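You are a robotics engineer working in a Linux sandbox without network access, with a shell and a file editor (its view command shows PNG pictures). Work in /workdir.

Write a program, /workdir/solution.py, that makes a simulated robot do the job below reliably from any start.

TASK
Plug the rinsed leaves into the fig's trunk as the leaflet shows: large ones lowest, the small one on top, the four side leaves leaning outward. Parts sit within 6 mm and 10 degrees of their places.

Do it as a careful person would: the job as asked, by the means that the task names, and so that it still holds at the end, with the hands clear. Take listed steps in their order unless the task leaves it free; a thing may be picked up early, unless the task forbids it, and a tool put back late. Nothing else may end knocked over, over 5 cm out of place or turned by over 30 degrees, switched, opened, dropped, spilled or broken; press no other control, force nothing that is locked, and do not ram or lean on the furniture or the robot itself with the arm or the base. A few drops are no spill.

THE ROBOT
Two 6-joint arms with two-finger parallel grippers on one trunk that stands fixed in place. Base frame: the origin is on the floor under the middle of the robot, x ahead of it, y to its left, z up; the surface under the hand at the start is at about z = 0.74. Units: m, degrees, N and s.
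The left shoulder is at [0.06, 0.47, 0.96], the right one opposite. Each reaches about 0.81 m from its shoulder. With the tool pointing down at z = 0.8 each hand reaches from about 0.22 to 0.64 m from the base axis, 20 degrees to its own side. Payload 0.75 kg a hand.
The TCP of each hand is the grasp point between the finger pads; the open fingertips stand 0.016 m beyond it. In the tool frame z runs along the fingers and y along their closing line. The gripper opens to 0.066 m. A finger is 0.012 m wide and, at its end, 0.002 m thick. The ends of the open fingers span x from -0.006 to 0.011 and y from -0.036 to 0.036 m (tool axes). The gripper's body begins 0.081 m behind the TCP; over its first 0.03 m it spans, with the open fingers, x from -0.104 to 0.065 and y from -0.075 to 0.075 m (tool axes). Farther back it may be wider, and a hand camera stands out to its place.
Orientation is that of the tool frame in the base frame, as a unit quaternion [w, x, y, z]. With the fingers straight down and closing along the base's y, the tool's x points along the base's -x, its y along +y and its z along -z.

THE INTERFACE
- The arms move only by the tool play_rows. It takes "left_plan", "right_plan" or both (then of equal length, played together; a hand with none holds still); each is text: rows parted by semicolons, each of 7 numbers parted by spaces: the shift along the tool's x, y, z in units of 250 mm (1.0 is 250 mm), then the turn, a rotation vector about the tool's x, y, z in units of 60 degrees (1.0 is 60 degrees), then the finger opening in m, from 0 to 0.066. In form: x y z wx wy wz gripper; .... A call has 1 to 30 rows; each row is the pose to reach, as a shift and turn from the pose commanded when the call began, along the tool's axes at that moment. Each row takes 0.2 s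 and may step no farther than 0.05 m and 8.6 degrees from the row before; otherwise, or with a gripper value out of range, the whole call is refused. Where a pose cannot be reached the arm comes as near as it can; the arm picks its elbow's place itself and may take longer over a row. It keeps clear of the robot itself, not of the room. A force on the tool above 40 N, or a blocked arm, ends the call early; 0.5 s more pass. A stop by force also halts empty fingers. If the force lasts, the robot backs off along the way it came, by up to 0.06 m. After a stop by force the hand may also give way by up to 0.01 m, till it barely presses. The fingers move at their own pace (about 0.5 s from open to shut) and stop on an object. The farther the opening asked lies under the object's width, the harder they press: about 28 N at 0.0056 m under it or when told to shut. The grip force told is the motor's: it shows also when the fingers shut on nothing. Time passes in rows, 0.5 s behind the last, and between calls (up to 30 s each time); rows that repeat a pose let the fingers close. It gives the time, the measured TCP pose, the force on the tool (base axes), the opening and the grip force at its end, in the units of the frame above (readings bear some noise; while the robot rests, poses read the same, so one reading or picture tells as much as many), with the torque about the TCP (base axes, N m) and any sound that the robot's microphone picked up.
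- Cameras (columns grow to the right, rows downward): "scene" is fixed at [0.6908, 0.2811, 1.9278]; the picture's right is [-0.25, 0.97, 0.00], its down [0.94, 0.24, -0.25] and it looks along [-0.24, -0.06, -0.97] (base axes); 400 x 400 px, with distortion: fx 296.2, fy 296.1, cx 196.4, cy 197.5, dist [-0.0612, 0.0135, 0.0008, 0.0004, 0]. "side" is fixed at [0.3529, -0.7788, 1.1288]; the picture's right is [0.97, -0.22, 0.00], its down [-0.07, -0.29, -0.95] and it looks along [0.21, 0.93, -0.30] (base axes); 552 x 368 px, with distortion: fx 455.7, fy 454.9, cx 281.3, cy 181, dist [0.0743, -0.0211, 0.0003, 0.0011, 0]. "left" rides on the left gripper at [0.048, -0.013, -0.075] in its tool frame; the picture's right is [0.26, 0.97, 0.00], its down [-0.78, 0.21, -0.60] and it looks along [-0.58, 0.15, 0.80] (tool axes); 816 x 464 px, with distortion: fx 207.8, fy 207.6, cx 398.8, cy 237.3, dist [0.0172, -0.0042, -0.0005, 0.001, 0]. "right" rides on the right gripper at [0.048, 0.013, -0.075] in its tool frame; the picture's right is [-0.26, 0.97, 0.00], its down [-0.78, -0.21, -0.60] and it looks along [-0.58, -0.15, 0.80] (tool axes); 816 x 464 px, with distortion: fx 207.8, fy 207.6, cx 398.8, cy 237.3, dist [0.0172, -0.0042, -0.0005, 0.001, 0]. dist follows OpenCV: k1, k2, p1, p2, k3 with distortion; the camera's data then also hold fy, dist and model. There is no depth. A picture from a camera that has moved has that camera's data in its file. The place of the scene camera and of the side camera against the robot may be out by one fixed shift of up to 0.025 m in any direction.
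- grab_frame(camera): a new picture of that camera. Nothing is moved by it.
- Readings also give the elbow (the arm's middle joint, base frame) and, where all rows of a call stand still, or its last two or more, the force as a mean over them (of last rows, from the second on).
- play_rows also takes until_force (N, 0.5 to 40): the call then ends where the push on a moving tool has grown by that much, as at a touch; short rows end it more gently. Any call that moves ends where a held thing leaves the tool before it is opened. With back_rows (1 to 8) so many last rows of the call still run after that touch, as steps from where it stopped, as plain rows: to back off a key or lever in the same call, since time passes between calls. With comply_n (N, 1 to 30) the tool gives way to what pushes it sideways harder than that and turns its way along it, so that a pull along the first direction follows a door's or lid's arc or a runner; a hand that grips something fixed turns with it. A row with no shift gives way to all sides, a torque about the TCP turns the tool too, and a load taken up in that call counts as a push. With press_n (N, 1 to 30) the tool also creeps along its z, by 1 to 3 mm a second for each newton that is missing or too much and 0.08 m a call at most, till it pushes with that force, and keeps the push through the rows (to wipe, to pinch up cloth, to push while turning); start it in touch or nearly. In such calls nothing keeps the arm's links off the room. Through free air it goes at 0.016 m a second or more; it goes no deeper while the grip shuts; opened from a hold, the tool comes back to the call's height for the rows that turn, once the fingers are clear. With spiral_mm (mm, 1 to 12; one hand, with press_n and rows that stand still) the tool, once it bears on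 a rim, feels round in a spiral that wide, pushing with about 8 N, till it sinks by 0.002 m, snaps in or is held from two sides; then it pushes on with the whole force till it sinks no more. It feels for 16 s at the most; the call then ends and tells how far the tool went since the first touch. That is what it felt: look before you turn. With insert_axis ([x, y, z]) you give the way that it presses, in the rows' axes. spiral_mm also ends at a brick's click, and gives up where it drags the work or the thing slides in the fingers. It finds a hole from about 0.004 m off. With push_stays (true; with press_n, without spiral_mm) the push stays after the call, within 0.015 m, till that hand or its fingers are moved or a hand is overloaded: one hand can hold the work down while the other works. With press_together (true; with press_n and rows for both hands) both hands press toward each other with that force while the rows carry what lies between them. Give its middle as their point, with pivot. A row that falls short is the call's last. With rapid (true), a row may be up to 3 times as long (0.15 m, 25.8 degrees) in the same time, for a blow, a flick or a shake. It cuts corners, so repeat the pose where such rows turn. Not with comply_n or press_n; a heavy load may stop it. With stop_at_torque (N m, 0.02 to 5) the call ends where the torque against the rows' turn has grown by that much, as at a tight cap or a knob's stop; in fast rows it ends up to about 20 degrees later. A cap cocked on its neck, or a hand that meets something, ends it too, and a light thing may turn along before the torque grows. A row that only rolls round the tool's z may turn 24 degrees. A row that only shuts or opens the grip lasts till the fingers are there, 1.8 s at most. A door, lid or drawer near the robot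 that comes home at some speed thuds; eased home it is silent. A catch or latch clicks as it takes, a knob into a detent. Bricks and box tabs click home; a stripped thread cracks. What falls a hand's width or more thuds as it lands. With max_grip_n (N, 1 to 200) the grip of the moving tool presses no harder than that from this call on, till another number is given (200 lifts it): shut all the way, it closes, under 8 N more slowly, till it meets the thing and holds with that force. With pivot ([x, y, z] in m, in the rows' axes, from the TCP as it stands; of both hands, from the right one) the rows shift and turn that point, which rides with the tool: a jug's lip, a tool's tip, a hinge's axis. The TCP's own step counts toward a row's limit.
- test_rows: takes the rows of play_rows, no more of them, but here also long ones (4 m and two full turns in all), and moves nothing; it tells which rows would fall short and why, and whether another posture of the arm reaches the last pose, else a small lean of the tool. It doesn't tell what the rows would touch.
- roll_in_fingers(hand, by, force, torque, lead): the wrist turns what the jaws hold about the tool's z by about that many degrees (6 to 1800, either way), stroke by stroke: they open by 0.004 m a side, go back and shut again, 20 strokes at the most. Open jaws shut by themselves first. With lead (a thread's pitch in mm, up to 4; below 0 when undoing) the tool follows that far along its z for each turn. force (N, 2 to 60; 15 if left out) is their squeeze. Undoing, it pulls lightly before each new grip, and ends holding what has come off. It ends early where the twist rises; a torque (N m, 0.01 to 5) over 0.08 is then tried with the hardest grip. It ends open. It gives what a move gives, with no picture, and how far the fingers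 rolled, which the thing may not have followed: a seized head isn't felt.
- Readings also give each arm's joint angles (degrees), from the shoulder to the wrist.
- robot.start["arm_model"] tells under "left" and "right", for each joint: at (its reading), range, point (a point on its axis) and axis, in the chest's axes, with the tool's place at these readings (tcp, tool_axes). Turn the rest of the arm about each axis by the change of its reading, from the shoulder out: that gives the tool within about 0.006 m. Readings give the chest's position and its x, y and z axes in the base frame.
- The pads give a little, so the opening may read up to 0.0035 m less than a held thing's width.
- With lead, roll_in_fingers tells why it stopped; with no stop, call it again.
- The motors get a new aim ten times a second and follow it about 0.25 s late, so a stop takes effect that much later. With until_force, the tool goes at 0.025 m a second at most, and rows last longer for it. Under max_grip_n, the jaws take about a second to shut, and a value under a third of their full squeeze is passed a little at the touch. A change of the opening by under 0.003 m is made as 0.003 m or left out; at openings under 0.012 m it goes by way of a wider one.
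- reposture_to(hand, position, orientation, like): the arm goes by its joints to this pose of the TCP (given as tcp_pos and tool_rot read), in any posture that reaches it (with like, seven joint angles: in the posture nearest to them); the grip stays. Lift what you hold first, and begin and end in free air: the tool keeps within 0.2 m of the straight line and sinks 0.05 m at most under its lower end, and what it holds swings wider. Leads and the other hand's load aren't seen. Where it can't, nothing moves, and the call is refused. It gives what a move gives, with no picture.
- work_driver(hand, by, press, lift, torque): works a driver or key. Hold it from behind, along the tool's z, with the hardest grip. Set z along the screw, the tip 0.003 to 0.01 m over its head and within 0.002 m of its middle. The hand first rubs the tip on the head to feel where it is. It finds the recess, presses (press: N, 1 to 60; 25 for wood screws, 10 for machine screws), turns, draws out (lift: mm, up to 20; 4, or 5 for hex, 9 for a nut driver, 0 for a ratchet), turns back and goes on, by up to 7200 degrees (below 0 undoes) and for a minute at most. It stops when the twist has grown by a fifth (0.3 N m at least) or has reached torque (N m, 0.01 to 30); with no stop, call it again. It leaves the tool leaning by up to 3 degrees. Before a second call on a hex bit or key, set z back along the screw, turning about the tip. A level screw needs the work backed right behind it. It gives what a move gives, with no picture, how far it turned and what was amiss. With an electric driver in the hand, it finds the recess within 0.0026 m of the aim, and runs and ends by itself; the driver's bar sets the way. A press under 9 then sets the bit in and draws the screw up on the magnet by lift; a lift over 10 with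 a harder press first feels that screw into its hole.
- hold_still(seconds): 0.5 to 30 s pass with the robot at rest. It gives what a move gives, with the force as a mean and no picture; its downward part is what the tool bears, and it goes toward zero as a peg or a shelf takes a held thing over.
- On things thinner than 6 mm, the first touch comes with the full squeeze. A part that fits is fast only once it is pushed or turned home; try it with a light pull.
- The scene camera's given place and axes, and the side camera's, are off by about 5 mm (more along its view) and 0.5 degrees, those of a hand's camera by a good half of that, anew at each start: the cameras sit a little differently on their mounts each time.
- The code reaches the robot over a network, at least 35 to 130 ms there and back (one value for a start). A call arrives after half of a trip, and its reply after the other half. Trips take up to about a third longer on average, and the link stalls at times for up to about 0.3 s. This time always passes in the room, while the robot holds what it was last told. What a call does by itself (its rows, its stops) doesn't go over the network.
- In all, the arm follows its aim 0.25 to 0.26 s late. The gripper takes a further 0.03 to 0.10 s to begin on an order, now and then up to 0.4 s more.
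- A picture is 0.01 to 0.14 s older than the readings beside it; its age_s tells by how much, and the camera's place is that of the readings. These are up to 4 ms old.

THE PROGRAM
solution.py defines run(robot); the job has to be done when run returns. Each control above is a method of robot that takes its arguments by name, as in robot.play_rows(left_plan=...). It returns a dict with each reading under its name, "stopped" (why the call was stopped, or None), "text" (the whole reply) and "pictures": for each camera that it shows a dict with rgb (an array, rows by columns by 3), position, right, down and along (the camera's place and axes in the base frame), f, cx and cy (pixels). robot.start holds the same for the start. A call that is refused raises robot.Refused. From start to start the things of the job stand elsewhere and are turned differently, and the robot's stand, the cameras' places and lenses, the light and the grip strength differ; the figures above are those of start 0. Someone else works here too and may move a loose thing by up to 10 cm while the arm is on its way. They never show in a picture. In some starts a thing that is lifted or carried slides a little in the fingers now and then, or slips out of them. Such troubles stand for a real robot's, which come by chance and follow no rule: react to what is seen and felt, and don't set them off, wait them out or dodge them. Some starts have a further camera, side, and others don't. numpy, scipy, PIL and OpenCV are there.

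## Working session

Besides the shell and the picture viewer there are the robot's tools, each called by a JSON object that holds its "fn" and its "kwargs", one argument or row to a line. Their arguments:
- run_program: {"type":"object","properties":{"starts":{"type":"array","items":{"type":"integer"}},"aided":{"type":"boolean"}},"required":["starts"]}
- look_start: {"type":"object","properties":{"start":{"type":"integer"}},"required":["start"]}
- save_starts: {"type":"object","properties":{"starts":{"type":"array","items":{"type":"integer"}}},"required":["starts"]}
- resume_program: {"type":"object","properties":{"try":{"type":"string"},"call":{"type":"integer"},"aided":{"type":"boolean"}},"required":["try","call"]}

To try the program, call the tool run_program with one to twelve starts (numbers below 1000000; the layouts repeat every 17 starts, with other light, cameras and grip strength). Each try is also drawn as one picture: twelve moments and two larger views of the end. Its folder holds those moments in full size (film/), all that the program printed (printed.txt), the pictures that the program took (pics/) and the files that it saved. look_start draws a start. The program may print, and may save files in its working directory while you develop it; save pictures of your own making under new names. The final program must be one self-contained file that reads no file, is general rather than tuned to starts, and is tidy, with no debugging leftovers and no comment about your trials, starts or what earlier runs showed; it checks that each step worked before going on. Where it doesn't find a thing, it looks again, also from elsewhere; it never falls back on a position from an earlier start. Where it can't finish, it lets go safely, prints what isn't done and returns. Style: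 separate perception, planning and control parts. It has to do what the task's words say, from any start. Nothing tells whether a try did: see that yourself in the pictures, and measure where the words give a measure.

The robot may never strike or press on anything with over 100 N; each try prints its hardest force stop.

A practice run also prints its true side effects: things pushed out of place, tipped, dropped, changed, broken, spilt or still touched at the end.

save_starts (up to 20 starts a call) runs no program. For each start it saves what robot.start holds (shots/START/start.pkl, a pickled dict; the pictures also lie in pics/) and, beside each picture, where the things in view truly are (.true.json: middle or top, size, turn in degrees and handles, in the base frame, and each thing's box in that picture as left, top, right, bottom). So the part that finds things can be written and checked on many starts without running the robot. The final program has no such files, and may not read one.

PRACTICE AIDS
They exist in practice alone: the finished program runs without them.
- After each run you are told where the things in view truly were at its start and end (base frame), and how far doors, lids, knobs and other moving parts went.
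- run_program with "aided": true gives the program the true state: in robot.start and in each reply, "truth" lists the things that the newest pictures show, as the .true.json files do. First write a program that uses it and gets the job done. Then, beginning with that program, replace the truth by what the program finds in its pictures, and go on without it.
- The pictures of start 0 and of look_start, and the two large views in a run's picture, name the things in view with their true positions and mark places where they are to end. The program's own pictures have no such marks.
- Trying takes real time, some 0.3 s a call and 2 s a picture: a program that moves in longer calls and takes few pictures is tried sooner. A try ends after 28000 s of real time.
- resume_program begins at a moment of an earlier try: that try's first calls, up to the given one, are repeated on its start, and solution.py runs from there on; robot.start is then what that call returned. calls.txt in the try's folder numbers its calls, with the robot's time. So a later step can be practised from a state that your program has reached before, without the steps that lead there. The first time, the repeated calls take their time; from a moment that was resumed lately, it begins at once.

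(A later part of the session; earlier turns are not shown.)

View /workdir/tmp/a.png

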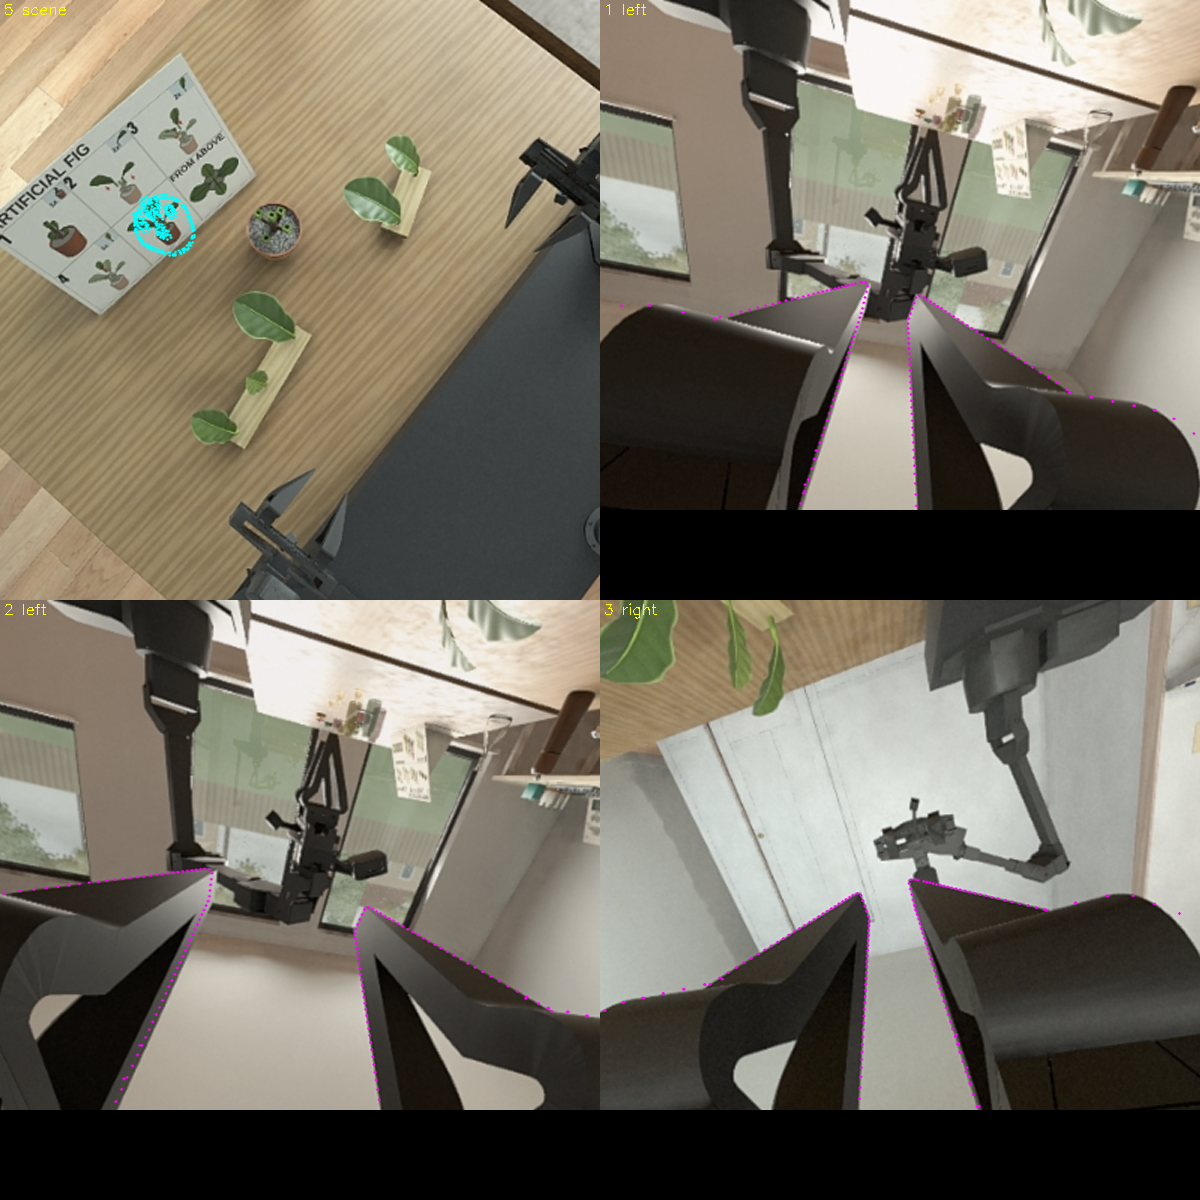

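```bash
cd /workdir; ls; ls runs | tail -5; wc -l src/*.py dev/*.py; cat build.sh; cat src/a_geom.py src/b_models.py
```

```text
__pycache__
build.sh
dev
pics
runs
sheet.py
shots
solution.py
src
start0
tmp
015_start2
016_start2
017_start2
018_start2
019_start2
   166 src/a_geom.py
   149 src/b_models.py
   180 src/c_vision.py
   184 src/d_world.py
   269 src/e_plan.py
   104 src/f_arm.py
   240 src/g_work.py
    15 dev/body.py
    13 dev/cam.py
    33 dev/clear0.py
    48 dev/clear1.py
    22 dev/fing.py
    27 dev/fit0.py
    28 dev/fitblk.py
    38 dev/fitfing.py
    59 dev/fitfing2.py
    46 dev/fitleaf.py
     9 dev/fitleaf2.py
    23 dev/kin.py
    30 dev/lib0.py
    98 dev/lib1.py
    14 dev/mont.py
    34 dev/off.py
    21 dev/show.py
    16 dev/t_arm.py
    15 dev/t_stair.py
    67 dev/tail.py
     2 dev/tr1.py
    93 dev/vis0.py
  2043 total
#!/bin/bash
cd /workdir; if [ "$1" = final ]; then cat src/*.py > solution.py; else cat src/*.py dev/tail.py "$@" > solution.py; fi; python3 -m py_compile solution.py
"""Plugs five artificial leaves into the sockets of a potted fig trunk.

The hand cameras track models of the pot, the drying blocks, the leaves and the fingers. The pot is
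slid to where both arms reach all its sockets. Each leaf is drawn out of its block, re-gripped with
the help of the other hand where the plant leaves no room for the first grip, and plugged in. At the
end the pot is pushed back to its place.
"""
import dataclasses
import functools
import itertools

import cv2
import numpy as np
from scipy.spatial import ConvexHull
from scipy.spatial.transform import Rotation

MM = 1e-3
DEG = np.pi / 180
AHEAD, LEFT, UP = np.eye(3)
TABLE = 0.74
PLATE = 0.16, 0.82  # how far ahead and how high the plate under the robot reaches
HANDS = ("left", "right")
RANDOM = np.random.default_rng(0)


class Trouble(Exception):
    """A step did not work out; the message tells what was seen or felt."""


# ==================================================================== geometry

def unit(v):
    v = np.asarray(v, float)
    return v / np.maximum(np.linalg.norm(v, axis=-1, keepdims=True), 1e-12)


def length(v):
    return np.linalg.norm(v, axis=-1)


def wrap(angle):
    return (angle + np.pi) % (2 * np.pi) - np.pi


def rot(vector):
    return cv2.Rodrigues(np.asarray(vector, float))[0]


def pose(position=(0, 0, 0), matrix=np.eye(3)):
    """A rigid transform as a 4 x 4 matrix."""
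    T = np.eye(4)
    T[:3, :3], T[:3, 3] = matrix, position
    return T


def upright(position, yaw):
    return pose(position, rot(UP * yaw))


def inv(T):
    return pose(-T[:3, :3].T @ T[:3, 3], T[:3, :3].T)


def apply(T, points):
    return np.asarray(points) @ T[:3, :3].T + T[:3, 3]


def nudge(step):
    """The transform of a step of six numbers: a shift and a rotation vector."""
    return pose(step[:3], rot(step[3:]))


def step_of(T):
    return np.r_[T[:3, 3], Rotation.from_matrix(T[:3, :3]).as_rotvec()]


def gap(A, B):
    """The distance and the angle between two poses."""
    cosine = (np.sum(A[:3, :3] * B[:3, :3]) - 1) / 2
    return length(A[:3, 3] - B[:3, 3]), np.arccos(np.clip(cosine, -1, 1))


def between(A, B, share):
    return A @ nudge(step_of(inv(A) @ B) * share)


def adjoint(T):
    """Maps a small step in the frame T to the same step in the outer frame."""
    R = T[:3, :3]
    return np.block([[R, np.cross(T[:3, 3], R.T).T], [np.zeros((3, 3)), R]])


def heading(T):
    return np.arctan2(T[1, 0], T[0, 0])


def bearing(v):
    return np.arctan2(v[1], v[0])


def pointing(azimuth, pitch, roll=0.0):
    """The axes of a tool that points along the azimuth, pitched down; unrolled, its camera hangs below."""
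    return rot(UP * azimuth) @ rot(LEFT * (np.pi / 2 + pitch)) @ rot(UP * roll)


def corners(centre, half):
    return np.array(list(itertools.product((-1, 1), repeat=3))) * half + centre


def ring(radius, height, count=16, centre=(0, 0)):
    a = np.arange(count) * 2 * np.pi / count
    return np.c_[centre[0] + radius * np.cos(a), centre[1] + radius * np.sin(a), np.full(count, height)]


class Chain:
    """The kinematics of one arm: waist, shoulder, elbow, forearm roll, wrist bend, wrist roll."""

    UPPER, FOREARM, HAND = np.array([0.0596, 0, 0.3]), 0.3, 0.1997
    LOW = np.array([-100, -60, 2, -175, -105, -175]) * DEG
    HIGH = np.array([100, 70, 165, 175, 0, 175]) * DEG

    def __init__(self, name):
        self.sign = -1 if name == "left" else 1
        self.shoulder = np.array([0.06, -0.47 * self.sign, 0.96])

    def links(self, q):
        """The tool's pose, with the direction of each joint's axis and a point on it."""
        waist = rot(UP * self.sign * q[0])
        elbow = self.shoulder + waist @ rot(LEFT * q[1]) @ self.UPPER
        fore = waist @ rot(LEFT * (q[1] + q[2] - np.pi / 2)) @ rot(AHEAD * self.sign * q[3])
        wrist = elbow + fore[:, 0] * self.FOREARM
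        hand = fore @ rot(LEFT * q[4]) @ rot(AHEAD * self.sign * q[5])
        axes = [UP * self.sign, waist[:, 1], waist[:, 1], fore[:, 0] * self.sign, fore[:, 1], hand[:, 0] * self.sign]
        points = [self.shoulder, self.shoulder, elbow, wrist, wrist, wrist]
        return pose(wrist + hand[:, 0] * self.HAND, hand[:, ::-1] * [-1, 1, 1]), np.array(axes), np.array(points)

    def tool(self, q):
        return self.links(q)[0]

    def jacobian(self, q):
        """The step of the tool, in its own axes, for a turn of each joint."""
        T, axes, points = self.links(q)
        return np.vstack([(np.cross(axes, T[:3, 3] - points) @ T[:3, :3]).T, (axes @ T[:3, :3]).T])

    def joints(self, T):
        """The posture, wrist bent back, that puts the tool at T; None if it is too far away."""
        wrist = T[:3, 3] - T[:3, 2] * self.HAND - self.shoulder
        upper, kink = length(self.UPPER), np.arctan2(self.UPPER[0], self.UPPER[2])
        cosine = (wrist @ wrist - upper ** 2 - self.FOREARM ** 2) / (2 * upper * self.FOREARM)
        if abs(cosine) >= 1:
            return None
        bend = np.arccos(cosine)
        lift = np.arctan2(np.hypot(*wrist[:2]), wrist[2]) - np.arctan2(self.FOREARM * np.sin(bend),
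                                                                      upper + self.FOREARM * cosine)
        fore = rot(UP * bearing(wrist)) @ rot(LEFT * (lift + bend - np.pi / 2))
        M = fore.T @ (T[:3, 2::-1] * [1, 1, -1])
        return np.array([self.sign * bearing(wrist), lift - kink, bend + kink, self.sign * np.arctan2(-M[1, 0], M[2, 0]),
                         -np.arccos(np.clip(M[0, 0], -1, 1)), self.sign * np.arctan2(-M[0, 1], -M[0, 2])])

    def leeway(self, q):
        """How far a posture stays from the joints' stops, a stretched elbow and a straight wrist."""
        if q is None:
            return -np.pi
        return min(np.min(q - self.LOW), np.min(self.HIGH - q), -q[4] - 12 * DEG, (q[2] - 24 * DEG) / 2)



# ==================================================================== models of the things

UNSEEN, SHOOT, BLADE, BLACK, CLAY, WOOD, BARK = range(7)  # the looks of a part; UNSEEN ones are not tracked


@dataclasses.dataclass
class Shape:
    """A union of convex parts."""

    planes: np.ndarray  # the faces of all parts, part by part
    counts: np.ndarray  # the number of faces of each part
    tones: np.ndarray  # the look of each part
    edges: np.ndarray  # samples along the edges: the point, the stretch it stands for, the normals of both faces
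    owners: np.ndarray  # the part of each sample
    cloud: np.ndarray  # points spread over the surface

    @staticmethod
    def convex(points, tone, grain):
        hull = ConvexHull(points)
        edges = []
        for face, neighbours in enumerate(hull.neighbors):
            for corner, other in enumerate(neighbours):
                normals = hull.equations[[face, other], :3]
                if face < other and normals[0] @ normals[1] < 0.9999:
                    a, b = points[np.delete(hull.simplices[face], corner)]
                    count = int(length(b - a) / (grain / 2)) + 1
                    edges += [[a + (b - a) * (k + 0.5) / count, (b - a) / count, *normals] for k in range(count)]
        edges = np.array(edges)
        shares = RANDOM.dirichlet(np.ones(3), int(8 * hull.area / grain ** 2) + 8)
        cloud = np.vstack([edges[:, 0], *(shares @ points[simplex] for simplex in hull.simplices)])
        cloud = cloud[np.unique(np.round(cloud / grain), axis=0, return_index=True)[1]]
        bounds = np.r_[np.c_[np.eye(3), -points.max(0)], np.c_[-np.eye(3), points.min(0)]]
        planes = np.unique(np.r_[hull.equations, bounds].round(6) + 0.0, axis=0)
        return Shape(planes, np.array([len(planes)]), np.array([tone]), edges, np.zeros(len(edges), int), cloud)

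    @staticmethod
    def union(shapes):
        firsts = np.cumsum([0] + [len(s.counts) for s in shapes])
        shapes = [dataclasses.replace(s, owners=s.owners + first) for s, first in zip(shapes, firsts)]
        return Shape(*(np.concatenate([getattr(s, f.name) for s in shapes]) for f in dataclasses.fields(Shape)))

    def moved(self, T):
        edges = (self.edges.reshape(-1, 3) @ T[:3, :3].T).reshape(-1, 4, 3)
        edges[:, 0] += T[:3, 3]
        return dataclasses.replace(self, planes=self.planes @ inv(T), edges=edges, cloud=apply(T, self.cloud))

    def firsts(self):
        return np.cumsum(self.counts) - self.counts

    def bounds(self):
        return self.cloud.min(0), self.cloud.max(0)

    def distance(self, points, most=40 * MM):
        """How near the nearest of the points comes; rather too little than too much."""
        points = points[np.all((points > self.bounds[0] - most) & (points < self.bounds[1] + most), 1)]
        heights = points @ self.planes[:, :3].T + self.planes[:, 3]
        return np.maximum.reduceat(heights, self.firsts, 1).min(initial=most)

    def hits(self, eye, points):
        """For the ray from the eye through each point and for each part: how far out it enters, or infinity."""
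        slopes = unit(points - eye) @ self.planes[:, :3].T + 1e-12
        spans = -(self.planes[:, :3] @ eye + self.planes[:, 3]) / slopes
        enter = np.maximum.reduceat(np.where(slopes < 0, spans, -np.inf), self.firsts, 1)
        leave = np.minimum.reduceat(np.where(slopes > 0, spans, np.inf), self.firsts, 1)
        return np.where((enter < leave) & (enter > 0), enter, np.inf)


def box(centre, half, tone=UNSEEN, grain=8):
    """A cuboid, from millimetres."""
    return Shape.convex(corners(centre, half) * MM, tone, grain * MM)


def solid(points, tone=UNSEEN, grain=3):
    """The hull of several sets of points, from millimetres."""
    return Shape.convex(np.vstack(points) * MM, tone, grain * MM)


PEG, STEM = 18 * MM, 27 * MM  # their lengths below and above a leaf's origin; a leaf leans along its x
BLADES = {"large": (1.5, 135, 37, 54, 40.5),  # start of the midrib, its length, first slant, bend; half width
          "medium": (1.0, 103.5, 25, 45, 32),
          "small": (0.3, 76, 8, 30, 24)}


@functools.cache
def leaf_shape(size):
    start, span, slant, bend, half_width = BLADES[size]
    along = np.array([0, 0.04, 0.1, 0.2, 0.3, 0.4, 0.5, 0.6, 0.7, 0.8, 0.88, 0.95, 1])
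    width = np.array([0.05, 0.25, 0.43, 0.64, 0.705, 0.77, 0.93, 1, 0.955, 0.82, 0.635, 0.39, 0.04]) * half_width
    angle = (slant + bend * along) * DEG
    normal = np.c_[-np.cos(angle), 0 * angle, np.sin(angle)]
    midrib = [start, 0, STEM / MM] + (normal - normal[0]) * span / (bend * DEG)
    parts = [box([0, 0, -9], [2.75, 2.75, 9], SHOOT, 3), solid([ring(4.04, 0), ring(4.04, 27)], SHOOT)]
    for side in (LEFT, -LEFT):
        margin = midrib + width[:, None] * (side + 0.2 * normal)
        for k in range(len(along) - 1):
            quad = np.r_[midrib[k:k + 2], margin[k:k + 2]]
            parts.append(solid([quad + 0.4 * normal[k], quad - 0.4 * normal[k]], BLADE, 6))
    return Shape.union(parts)


SEATS = {"large": [upright([0, side * 28 * MM, 118 * MM], side * 90 * DEG) for side in (1, -1)],
         "medium": [upright([side * 28 * MM, 0, 146 * MM], (1 - side) * 90 * DEG) for side in (1, -1)],
         "small": [upright([0, 0, 178 * MM], turn * DEG) for turn in (0, 180)]}
POT_RADIUS = 52 * MM


@functools.cache
def pot_shape():
    parts = [solid([ring(44, 0, 36), ring(POT_RADIUS / MM, 80, 36)], CLAY, 8), solid([ring(7.9, 78), ring(6, 155)], BARK)]
    for seat in SEATS["large"] + SEATS["medium"] + SEATS["small"][:1]:
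        parts.append(box([0, 0, -11.5], [5.95, 5.95, 11.5], SHOOT, 3).moved(seat))
    for seat in SEATS["large"] + SEATS["medium"]:
        parts.append(solid([corners([0, 0, -25], [4, 4, 2]), corners([-6, 0, -30], 4), corners([-22, 0, -37], 4)]).moved(seat))
    return Shape.union(parts)


BLOCK_TOP = 22 * MM
BLOCKS = {"long block": (125, {"large": -105, "small": 0, "medium": 105}),  # half length; the leaves' holes
          "short block": (72.5, {"large": 52.5, "medium": -52.5})}


def block_shape(half_length):
    return box([0, 0, 11], [28, half_length, 11], WOOD)


@functools.cache
def hand_parts():
    """The finger on the side of +y, with its pad at y = 0, the other finger, and the gripper's body."""
    stations = np.array([(16, 9.2, -0.6, 0, 1.8), (-30, 18.2, -17.9, 4.7, 22.4), (-37, 19.6, -20.4, 5.4, 24.9),
                         (-44, 27, -23, 6.1, 25.7), (-52, 28, -25.7, 6.9, 26.7), (-57, 24, -24, 7.3, 27.3),
                         (-70, 20, -22, 7, 28)])
    sections = np.array([[(x, y, s[0]) for x in s[1:3] for y in s[3:]] for s in stations])
    fingers = [Shape.union([solid(sections[k:k + 2] * [1, side, 1], BLACK if k < 4 else UNSEEN, 4 if k < 1 else 7)
                            for k in range(len(sections) - 1)]) for side in (1, -1)]
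    housing = [(x, y, z) for x, z in ((-38, -103), (-38, -131), (-97, -95), (-107, -116), (-68, -135)) for y in (-24, 24)]
    body = [box([0, 0, -84], [20, 75, 14], grain=12), box([46, 0, -84], [20, 27, 15], grain=12),
            box([-5, 0, -110], [34, 21, 24], grain=12), solid([housing], grain=12),
            solid([ring(34, -130, 8), ring(34, -225, 8)], grain=14)]
    return *fingers, Shape.union(body)


@functools.lru_cache(32)
def hand_shape(opening):
    one, other, body = hand_parts()
    return Shape.union([one.moved(pose(LEFT * opening / 2)), other.moved(pose(-LEFT * opening / 2)), body])
```

```bash
cd /workdir; cat src/c_vision.py src/d_world.py
```

```text
# ==================================================================== perception: fitting a shape to a picture

class Picture:
    """A camera's picture, with the edges in it sorted by their direction and by the colour on their inner side."""

    TURNS = 12

    def __init__(self, data):
        self.image = data["rgb"].astype(np.float32)
        self.size = np.array(self.image.shape[1::-1])
        self.focal, self.centre = np.array([data["f"], data.get("fy", data["f"])]), np.array([data["cx"], data["cy"]])
        self.distortion = data.get("dist", np.zeros(5))
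        u, _, v = np.linalg.svd(np.c_[data["right"], data["down"], data["along"]])
        self.pose = pose(data["position"], u @ v)
        self.maps = {}

    def pixels(self, points):
        depth = np.maximum(points[..., 2], MM)
        x, y = points[..., 0] / depth, points[..., 1] / depth
        r = np.minimum(x * x + y * y, 5.5)
        k1, k2, p1, p2, k3 = self.distortion
        gain = 1 + r * (k1 + r * (k2 + r * k3))
        return np.stack([x * gain + 2 * p1 * x * y + p2 * (r + 2 * x * x),
                         y * gain + 2 * p2 * x * y + p1 * (r + 2 * y * y)], -1) * self.focal + self.centre

    def colours(self, pixels):
        pixels = pixels.astype(np.float32)
        return cv2.remap(self.image, pixels[..., 0], pixels[..., 1], cv2.INTER_LINEAR, borderMode=cv2.BORDER_REPLICATE)

    @staticmethod
    def greenness(colour):
        red, green, blue = np.moveaxis(colour, -1, 0)
        return (green - red + 0.25 * (green - blue)) / (green + red + 20)

    @staticmethod
    def likeness(tone, inner, outer):
        """How well the colours on both sides of an edge suit the outline of a part with this tone, from 0 to 1."""
        if tone in (SHOOT, BLADE):
            green = Picture.greenness(inner)
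            value = np.minimum(green - 0.01, green - Picture.greenness(outer) + 0.03 if tone == BLADE else 1) / 0.06
        elif tone == BLACK:
            value = np.minimum((outer - inner).mean(-1) / 6, (140 - inner.mean(-1)) / 50)
        elif tone == CLAY:
            value = ((inner[..., 0] - inner[..., 1]) / (inner[..., 0] + inner[..., 1] + 10) - 0.14) / 0.08
        else:
            value = (inner[..., 0] - inner[..., 2]) / (inner[..., 0] + inner[..., 2] + 10) / 0.08
        return np.clip(value, 0, 1)

    def contours(self):
        """The edge pixels, the directions of their normals, and the colours behind and before them."""
        smooth = cv2.GaussianBlur(self.image, (0, 0), 0.7)
        red, green, blue = np.moveaxis(np.log(smooth + 25), -1, 0)
        layers = np.stack([(red + green + blue) / 3, 1.8 * (red - green), (red + green) / 2 - blue], -1)
        dx, dy = (cv2.Sobel(layers, cv2.CV_32F, *order) for order in ((1, 0), (0, 1)))
        strongest = np.argmax(dx * dx + dy * dy, -1)[..., None]
        dx, dy = (np.take_along_axis(d, strongest, -1)[..., 0] for d in (dx, dy))
        rows, columns = np.nonzero(cv2.Canny(np.int16(1000 * dx), np.int16(1000 * dy), 200, 350, L2gradient=True))
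        normals = unit(np.c_[dx[rows, columns], dy[rows, columns]])
        pixels, normals = np.tile(np.c_[columns, rows], (2, 1)), np.r_[normals, -normals]
        inner, outer = (smooth[tuple(np.clip(np.rint(pixels + side * normals), 0, self.size - 1).astype(int).T[::-1])]
                        for side in (-1.8, 1.8))
        return pixels, bearing(normals.T), inner, outer

    def distances(self, tone):
        """For each direction, a map of the distance to the next such edge of a part with this tone."""
        if tone not in self.maps:
            pixels, angles, inner, outer = self.contours
            suited = self.likeness(tone, inner, outer) > 0.5
            layers = np.ones((self.TURNS, *self.size[::-1]), np.uint8)
            for turn, layer in enumerate(layers):
                chosen = suited & (np.abs(wrap(angles - turn * 2 * np.pi / self.TURNS)) < 27 * DEG)
                layer[pixels[chosen, 1], pixels[chosen, 0]] = 0
                layer[:] = 2 * np.minimum(cv2.distanceTransform(layer, cv2.DIST_L2, 3), 127)
            layers[:, [0, -1]] = layers[:, :, [0, -1]] = 255
            self.maps[tone] = layers
        return self.maps[tone]

    def misses(self, pixels, normals, tones):
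        """For sets of outline pixels, the distance from each one to the next edge that suits it."""
        column, row = np.moveaxis(np.clip(np.rint(pixels), 0, self.size - 1).astype(int), -1, 0)
        turn = np.rint(bearing(normals.T) * self.TURNS / (2 * np.pi)).astype(int) % self.TURNS
        result = np.zeros(row.shape)
        for tone in set(tones):
            chosen = tones == tone
            result[..., chosen] = self.distances(tone)[turn[chosen], row[..., chosen], column[..., chosen]] / 2
        return result

    def snap(self, pixels, normals, tones, reach):
        """Seeks an edge along each normal. Returns how far out it lies, and how sure it is from 0 to 1."""
        steps = np.arange(-reach - 2.5, reach + 2.6, 0.5)
        line, tangents = pixels[:, None] + normals[:, None] * steps[:, None], normals[:, None, ::-1] * [1, -1]
        profile = sum(self.colours(line + tangents * side) for side in (-1.2, 0, 1.2)) / 3
        change, inner, outer, steps = profile[:, 5:-3] - profile[:, 3:-5], profile[:, :-8], profile[:, 8:], steps[4:-4]
        height = np.sqrt(change.mean(-1) ** 2 + 4 * change.var(-1))
        strength = height / ((inner + outer).mean(-1) / 2 + 25)
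        for tone in set(tones):
            strength[tones == tone] *= self.likeness(tone, inner[tones == tone], outer[tones == tone])
        before, peak, after = height[:, :-2], height[:, 1:-1], height[:, 2:]
        strength = strength[:, 1:-1] * (peak >= before) * (peak > after)
        offsets = steps[1:-1] + 0.25 * (before - after) / np.minimum(before - 2 * peak + after, -1e-6)
        best = np.arange(len(pixels)), np.argmax(strength / (strength + 0.12) / (1 + (steps[1:-1] / reach) ** 2), 1)
        return np.clip(offsets[best], -reach, reach), strength[best] ** 2 / (strength[best] ** 2 + 0.04 ** 2)


class Outline:
    """The samples of a shape's outline that a camera should see; T and the other shapes are in the camera's frame."""

    # For each tone: how far the model may be off, and how much a sample counts in the search.
    SLACK = np.array([0, 0.2, 1.5, 0.35, 0.8, 0.5, 0.7]) * MM
    WEIGHT = np.array([0, 1.5, 1, 1, 0.7, 0.5, 0.3])

    def __init__(self, picture, T, shape, others=None, most=300):
        eye = inv(T)[:3, 3]
        points, stretch, one, two = np.moveaxis(shape.edges, 1, 0)
        tones, rays = shape.tones[shape.owners], unit(points - eye)
        facing = np.array([np.sum(rays * one, 1), np.sum(rays * two, 1)])
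        crease = (facing.max(0) < -0.15) & (np.sum(one * two, 1) < 0.3) & np.isin(tones, (SHOOT, WOOD))
        seen = apply(T, points)
        pixels = picture.pixels(seen)
        inside = np.all((pixels > 3) & (pixels < picture.size - 4), 1) & (seen[:, 2] > 15 * MM)
        kept = np.flatnonzero(((facing.prod(0) < 0) | crease) & inside & (tones != UNSEEN))
        spans = length(picture.pixels(apply(T, points[kept] + stretch[kept])) - pixels[kept])
        kept = kept[np.diff(np.floor(np.cumsum(np.r_[0, spans]) / 2.5)) > 0]

        outward = unit(np.cross(rays[kept], stretch[kept]))
        outward *= np.sign(np.sum(outward * (one + two)[kept], 1))[:, None]
        ranges = length(points[kept] - eye)
        beside = points[kept] + outward * (ranges * 1.5 / picture.focal[0])[:, None]
        hits = shape.hits(eye, beside)
        hits[np.arange(len(kept)), shape.owners[kept]] = np.inf
        behind = shape.tones
        if others:
            hits, behind = np.c_[hits, others.hits(np.zeros(3), apply(T, beside))], np.r_[behind, others.tones]
        free = ~np.any((hits < ranges[:, None] + MM) | (np.isfinite(hits) & (behind == tones[kept, None])), 1)
        self.count = free.sum()
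        chosen = np.flatnonzero(free)[np.linspace(0, self.count - 1, min(most, self.count)).astype(int)]
        self.picture, self.points, self.tones = picture, points[kept[chosen]], tones[kept[chosen]]
        self.tangents, self.outward = unit(stretch[kept[chosen]]), outward[chosen]
        self.slack = np.hypot(0.35, self.SLACK[self.tones] * picture.focal[0] / ranges[chosen])
        self.weights = self.WEIGHT[self.tones] / max(self.WEIGHT[self.tones].sum(), 1)

    def project(self, T):
        """The samples' pixels, their outward normals, and how the pixels move with a step of the shape."""
        pixels = self.picture.pixels(apply(T, self.points))
        slopes = np.stack([self.picture.pixels(apply(T, self.points + 1e-5 * e)) - pixels for e in np.eye(3)], -1) / 1e-5
        normals = unit(np.einsum("nij,nj->ni", slopes, self.tangents))[:, ::-1] * [1, -1]
        normals *= np.sign(np.einsum("ni,nij,nj->n", normals, slopes, self.outward))[:, None]
        return pixels, normals, np.concatenate([slopes, np.cross(self.points[:, None], slopes)], -1)

    def search(self, T, covariance, tries=1500):
        """The likeliest step from T, found by a population of guesses that is narrowed down; and its score."""
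        _, normals, slopes = self.project(T)
        root = np.linalg.cholesky(covariance)
        _, spread, axes = np.linalg.svd(slopes.reshape(-1, 6) @ root / np.sqrt(len(slopes)), full_matrices=False)
        guesses = np.r_[np.zeros((1, 6)), RANDOM.normal(size=(tries, 6))]
        for scale in np.geomspace(np.clip(spread[0] / 2, 3, 12), 2, 5):
            steps = guesses @ axes @ root.T
            turns = T[:3, :3] @ Rotation.from_rotvec(steps[:, 3:]).as_matrix()
            seen = self.points @ turns.transpose(0, 2, 1) + apply(T, steps[:, :3])[:, None]
            misses = self.picture.misses(self.picture.pixels(seen), normals, self.tones)
            scores = 1 / (1 + (misses / scale) ** 2) @ self.weights - np.sum(guesses ** 2, 1) / 200
            elite = guesses[np.argsort(-scores)[:24]]
            sizes = np.minimum(0.6 * scale / spread, 0.7) * RANDOM.uniform(0.2, 1, (480, 1))
            guesses = np.r_[elite, np.repeat(elite, 20, 0) + RANDOM.normal(size=(480, 6)) * sizes]
        return steps[np.argmax(scores)], scores.max()

    def refine(self, T, covariance, step):
        """Draws the outline onto the edges. Returns the step from T, its covariance and the share that fits."""
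        prior = np.linalg.inv(covariance)
        for reach in (4, 3, 3, 2, 2, 2):
            pixels, normals, slopes = self.project(T @ nudge(step))
            offsets, sure = self.picture.snap(pixels, normals, self.tones, reach)
            slopes, slack = np.einsum("ni,nij->nj", normals, slopes), np.maximum(self.slack, (reach - 1.5) / 2)
            weights = sure / (slack ** 2 * (1 + (offsets / (1.5 * slack)) ** 2) ** 2) / 4
            information = prior + slopes.T @ (slopes * weights[:, None])
            step = step + np.linalg.solve(information, slopes.T @ (weights * offsets) - prior @ step)
        return step, np.linalg.inv(information), self.weights @ ((sure > 0.4) & (np.abs(offsets) < 0.6 + self.slack))


# ==================================================================== perception: where everything is

def spread(shift, turn):
    """Six standard deviations, from millimetres and degrees."""
    return np.r_[np.broadcast_to(shift, 3) * MM, np.broadcast_to(turn, 3) * DEG]


class Body:
    """A thing or a frame, with its estimated pose on its parent; without a parent it is in the base frame."""

    def __init__(self, name, shape=None):
        self.name, self.shape = name, shape
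        self.parent, self.local, self.slot = None, np.eye(4), None

    @property
    def pose(self):
        return self.parent.pose @ self.local if self.parent else self.local

    def lineage(self):
        return [self] + (self.parent.lineage() if self.parent else [])

    def basis(self):
        return np.eye(6)

    def shift(self, step):
        self.local = self.local @ nudge(step)


class Linkage(Body):
    """The end of an arm; what is unknown about it are the errors of its joints' readings."""

    def __init__(self, name):
        super().__init__(name + " arm")
        self.chain, self.readings, self.errors = Chain(name), None, np.zeros(6)

    def basis(self):
        return self.chain.jacobian(self.readings + self.errors)

    def shift(self, step):
        self.errors = self.errors + step
        self.local = self.chain.tool(self.readings + self.errors)


class Hand(Body):
    """A gripper on its linkage. Postures are in terms of the joints' readings, poses are true ones."""

    def joints(self, T):
        q = self.parent.chain.joints(T @ inv(self.local))
        return None if q is None else q - self.parent.errors

    def links(self, q):
        """The hand's pose, the elbow and the wrist in a posture."""
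        T, _, points = self.parent.chain.links(q + self.parent.errors)
        return T @ self.local, points[2], points[3]

    def ease(self, poses):
        """1 if the arm passes through these poses with ease; under 0 if it cannot."""
        ease, last = 1, None
        for q in map(self.joints, poses):
            ease = min(ease, self.parent.chain.leeway(q) / (8 * DEG))
            if ease <= 0 or last is not None and np.abs(q - last).max() > 60 * DEG:
                return -1
            last = q
        return ease


class World:
    """The poses of all things, hands and cameras, kept in one Kalman filter and corrected by pictures."""

    FLOOR = np.diag(spread(0.12, 0.1) ** 2)
    JOINT_ERROR = np.array([0.6, 0.8, 0.8, 1.5, 1.5, 2.5]) * DEG

    def __init__(self):
        self.bodies, self.covariance = [], np.zeros((0, 0))
        self.cameras = {name: self.add(Body(name + " camera")) for name in ("scene", *HANDS)}
        self.hands = {name: self.add(Hand(name + " hand")) for name in HANDS}
        for name, hand in self.hands.items():
            linkage = self.add(Linkage(name))
            self.loosen(linkage, self.JOINT_ERROR)
            self.place(hand, linkage, np.eye(4), spread(2, 1.5))
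        self.pot = self.add(Body("pot", pot_shape()))
        self.blocks, self.leaves = [], []
        for name, (half_length, holes) in BLOCKS.items():
            self.blocks.append(self.add(Body(name, block_shape(half_length))))
            for size, hole in holes.items():
                leaf = self.add(Body(f"{size} leaf of the {name}", leaf_shape(size)))
                leaf.size, leaf.parent = size, self.blocks[-1]
                leaf.local = pose([0, hole * MM, BLOCK_TOP], rot(LEFT * 2 * DEG))
                self.leaves.append(leaf)
        self.leaves.sort(key=lambda leaf: list(SEATS).index(leaf.size))
        self.lost = {self.pot, *self.blocks}

    def add(self, body):
        body.slot = slice(len(self.covariance), len(self.covariance) + 6)
        self.bodies.append(body)
        self.covariance = np.pad(self.covariance, (0, 6))
        return body

    def loosen(self, body, deviations):
        self.covariance[body.slot, body.slot] += np.diag(deviations ** 2)

    def place(self, body, parent, local, deviations):
        """Gives a body a fresh estimate on a parent."""
        body.parent, body.local = parent, local
        self.covariance[body.slot] = self.covariance[:, body.slot] = 0
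        self.loosen(body, deviations)

    def note_arm(self, name, readings, opening):
        """Follows an arm's readings; its errors drift as its posture changes."""
        hand = self.hands[name]
        linkage = hand.parent
        if linkage.readings is not None:
            way = np.sqrt(min(length(readings - linkage.readings) / (90 * DEG), 1))
            self.loosen(linkage, self.JOINT_ERROR * 0.4 * way)
            self.loosen(hand, spread(1, 0.5) * way)
        linkage.readings, hand.shape = readings, hand_shape(round(opening, 4))
        linkage.shift(0)

    def riders(self, body):
        return [leaf for leaf in self.leaves if leaf.parent is body]

    def rigid_shape(self, body):
        """A body's shape; a block's includes the leaves that stand in it."""
        riders = self.riders(body) if body in self.blocks else []
        return Shape.union([body.shape] + [leaf.shape.moved(leaf.local) for leaf in riders])

    def things(self, without=()):
        return [b for b in self.bodies if b.shape and b not in without and not self.lost.intersection(b.lineage())]

    def screens(self, view, body):
        """All that may hide the body, in the frame of a camera at the pose view."""
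        others = self.things([body] + (self.riders(body) if body in self.blocks else []))
        return Shape.union([other.shape.moved(inv(view) @ other.pose) for other in others])

    def relation(self, body, frame):
        """How the body's pose in a frame depends on the filter's state, and its covariance."""
        slopes = np.zeros((6, len(self.covariance)))
        for sign, links in ((1, body.lineage()), (-1, frame.lineage())):
            for link in links:
                slopes[:, link.slot] += sign * adjoint(inv(body.pose) @ link.pose) @ link.basis()
        return slopes, slopes @ self.covariance @ slopes.T + self.FLOOR

    def fit(self, name, picture, body):
        """Corrects the estimates by the body's outline. Returns whether it was there; None if it is hidden."""
        camera, shape = self.cameras[name], self.rigid_shape(body)
        T, screens = inv(camera.pose) @ body.pose, self.screens(camera.pose, body)
        slopes, prior = self.relation(body, camera)
        outline = Outline(picture, T, shape, screens, most=150)
        if outline.count < 15:
            return None
        step, _ = outline.search(T, prior)
        outline = Outline(picture, T @ nudge(step), shape, screens)
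        if outline.count < 15:
            return None
        step, posterior, support = outline.refine(T, prior, step)
        if support < 0.5 or step @ np.linalg.solve(prior, step) > 40:
            return False
        gain = self.covariance @ slopes.T @ np.linalg.inv(prior)
        self.covariance = self.covariance - gain @ (prior - posterior) @ gain.T
        self.covariance = (self.covariance + self.covariance.T) / 2
        for other in self.bodies:
            other.shift(gain[other.slot] @ step)
        return True

    def seek(self, name, picture, body, centre, reach):
        """Searches the table about a centre for a body that may be turned any way. Returns whether it was found."""
        camera, shape = self.cameras[name], self.rigid_shape(body)
        guesses = []
        for yaw in np.arange(0, 180 if body is self.pot else 360, 15) * DEG:
            self.place(body, None, upright([*centre[:2], TABLE], yaw), spread([reach / MM, reach / MM, 0.5], [0.3, 0.3, 6]))
            T = inv(camera.pose) @ body.pose
            outline = Outline(picture, T, shape, most=80)
            if outline.count >= 15:
                step, score = outline.search(T, self.relation(body, camera)[1], int(1000 + 4e4 * reach))
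                guesses.append((score, body.pose @ nudge(step)))
        for _, T in sorted(guesses, key=lambda guess: -guess[0])[:3]:
            self.place(body, None, upright([*T[:2, 3], TABLE], heading(T)), spread([25, 25, 0.5], [0.3, 0.3, 10]))
            if self.fit(name, picture, body):
                self.lost.discard(body)
                return True
        self.lost.add(body)
        return False
```

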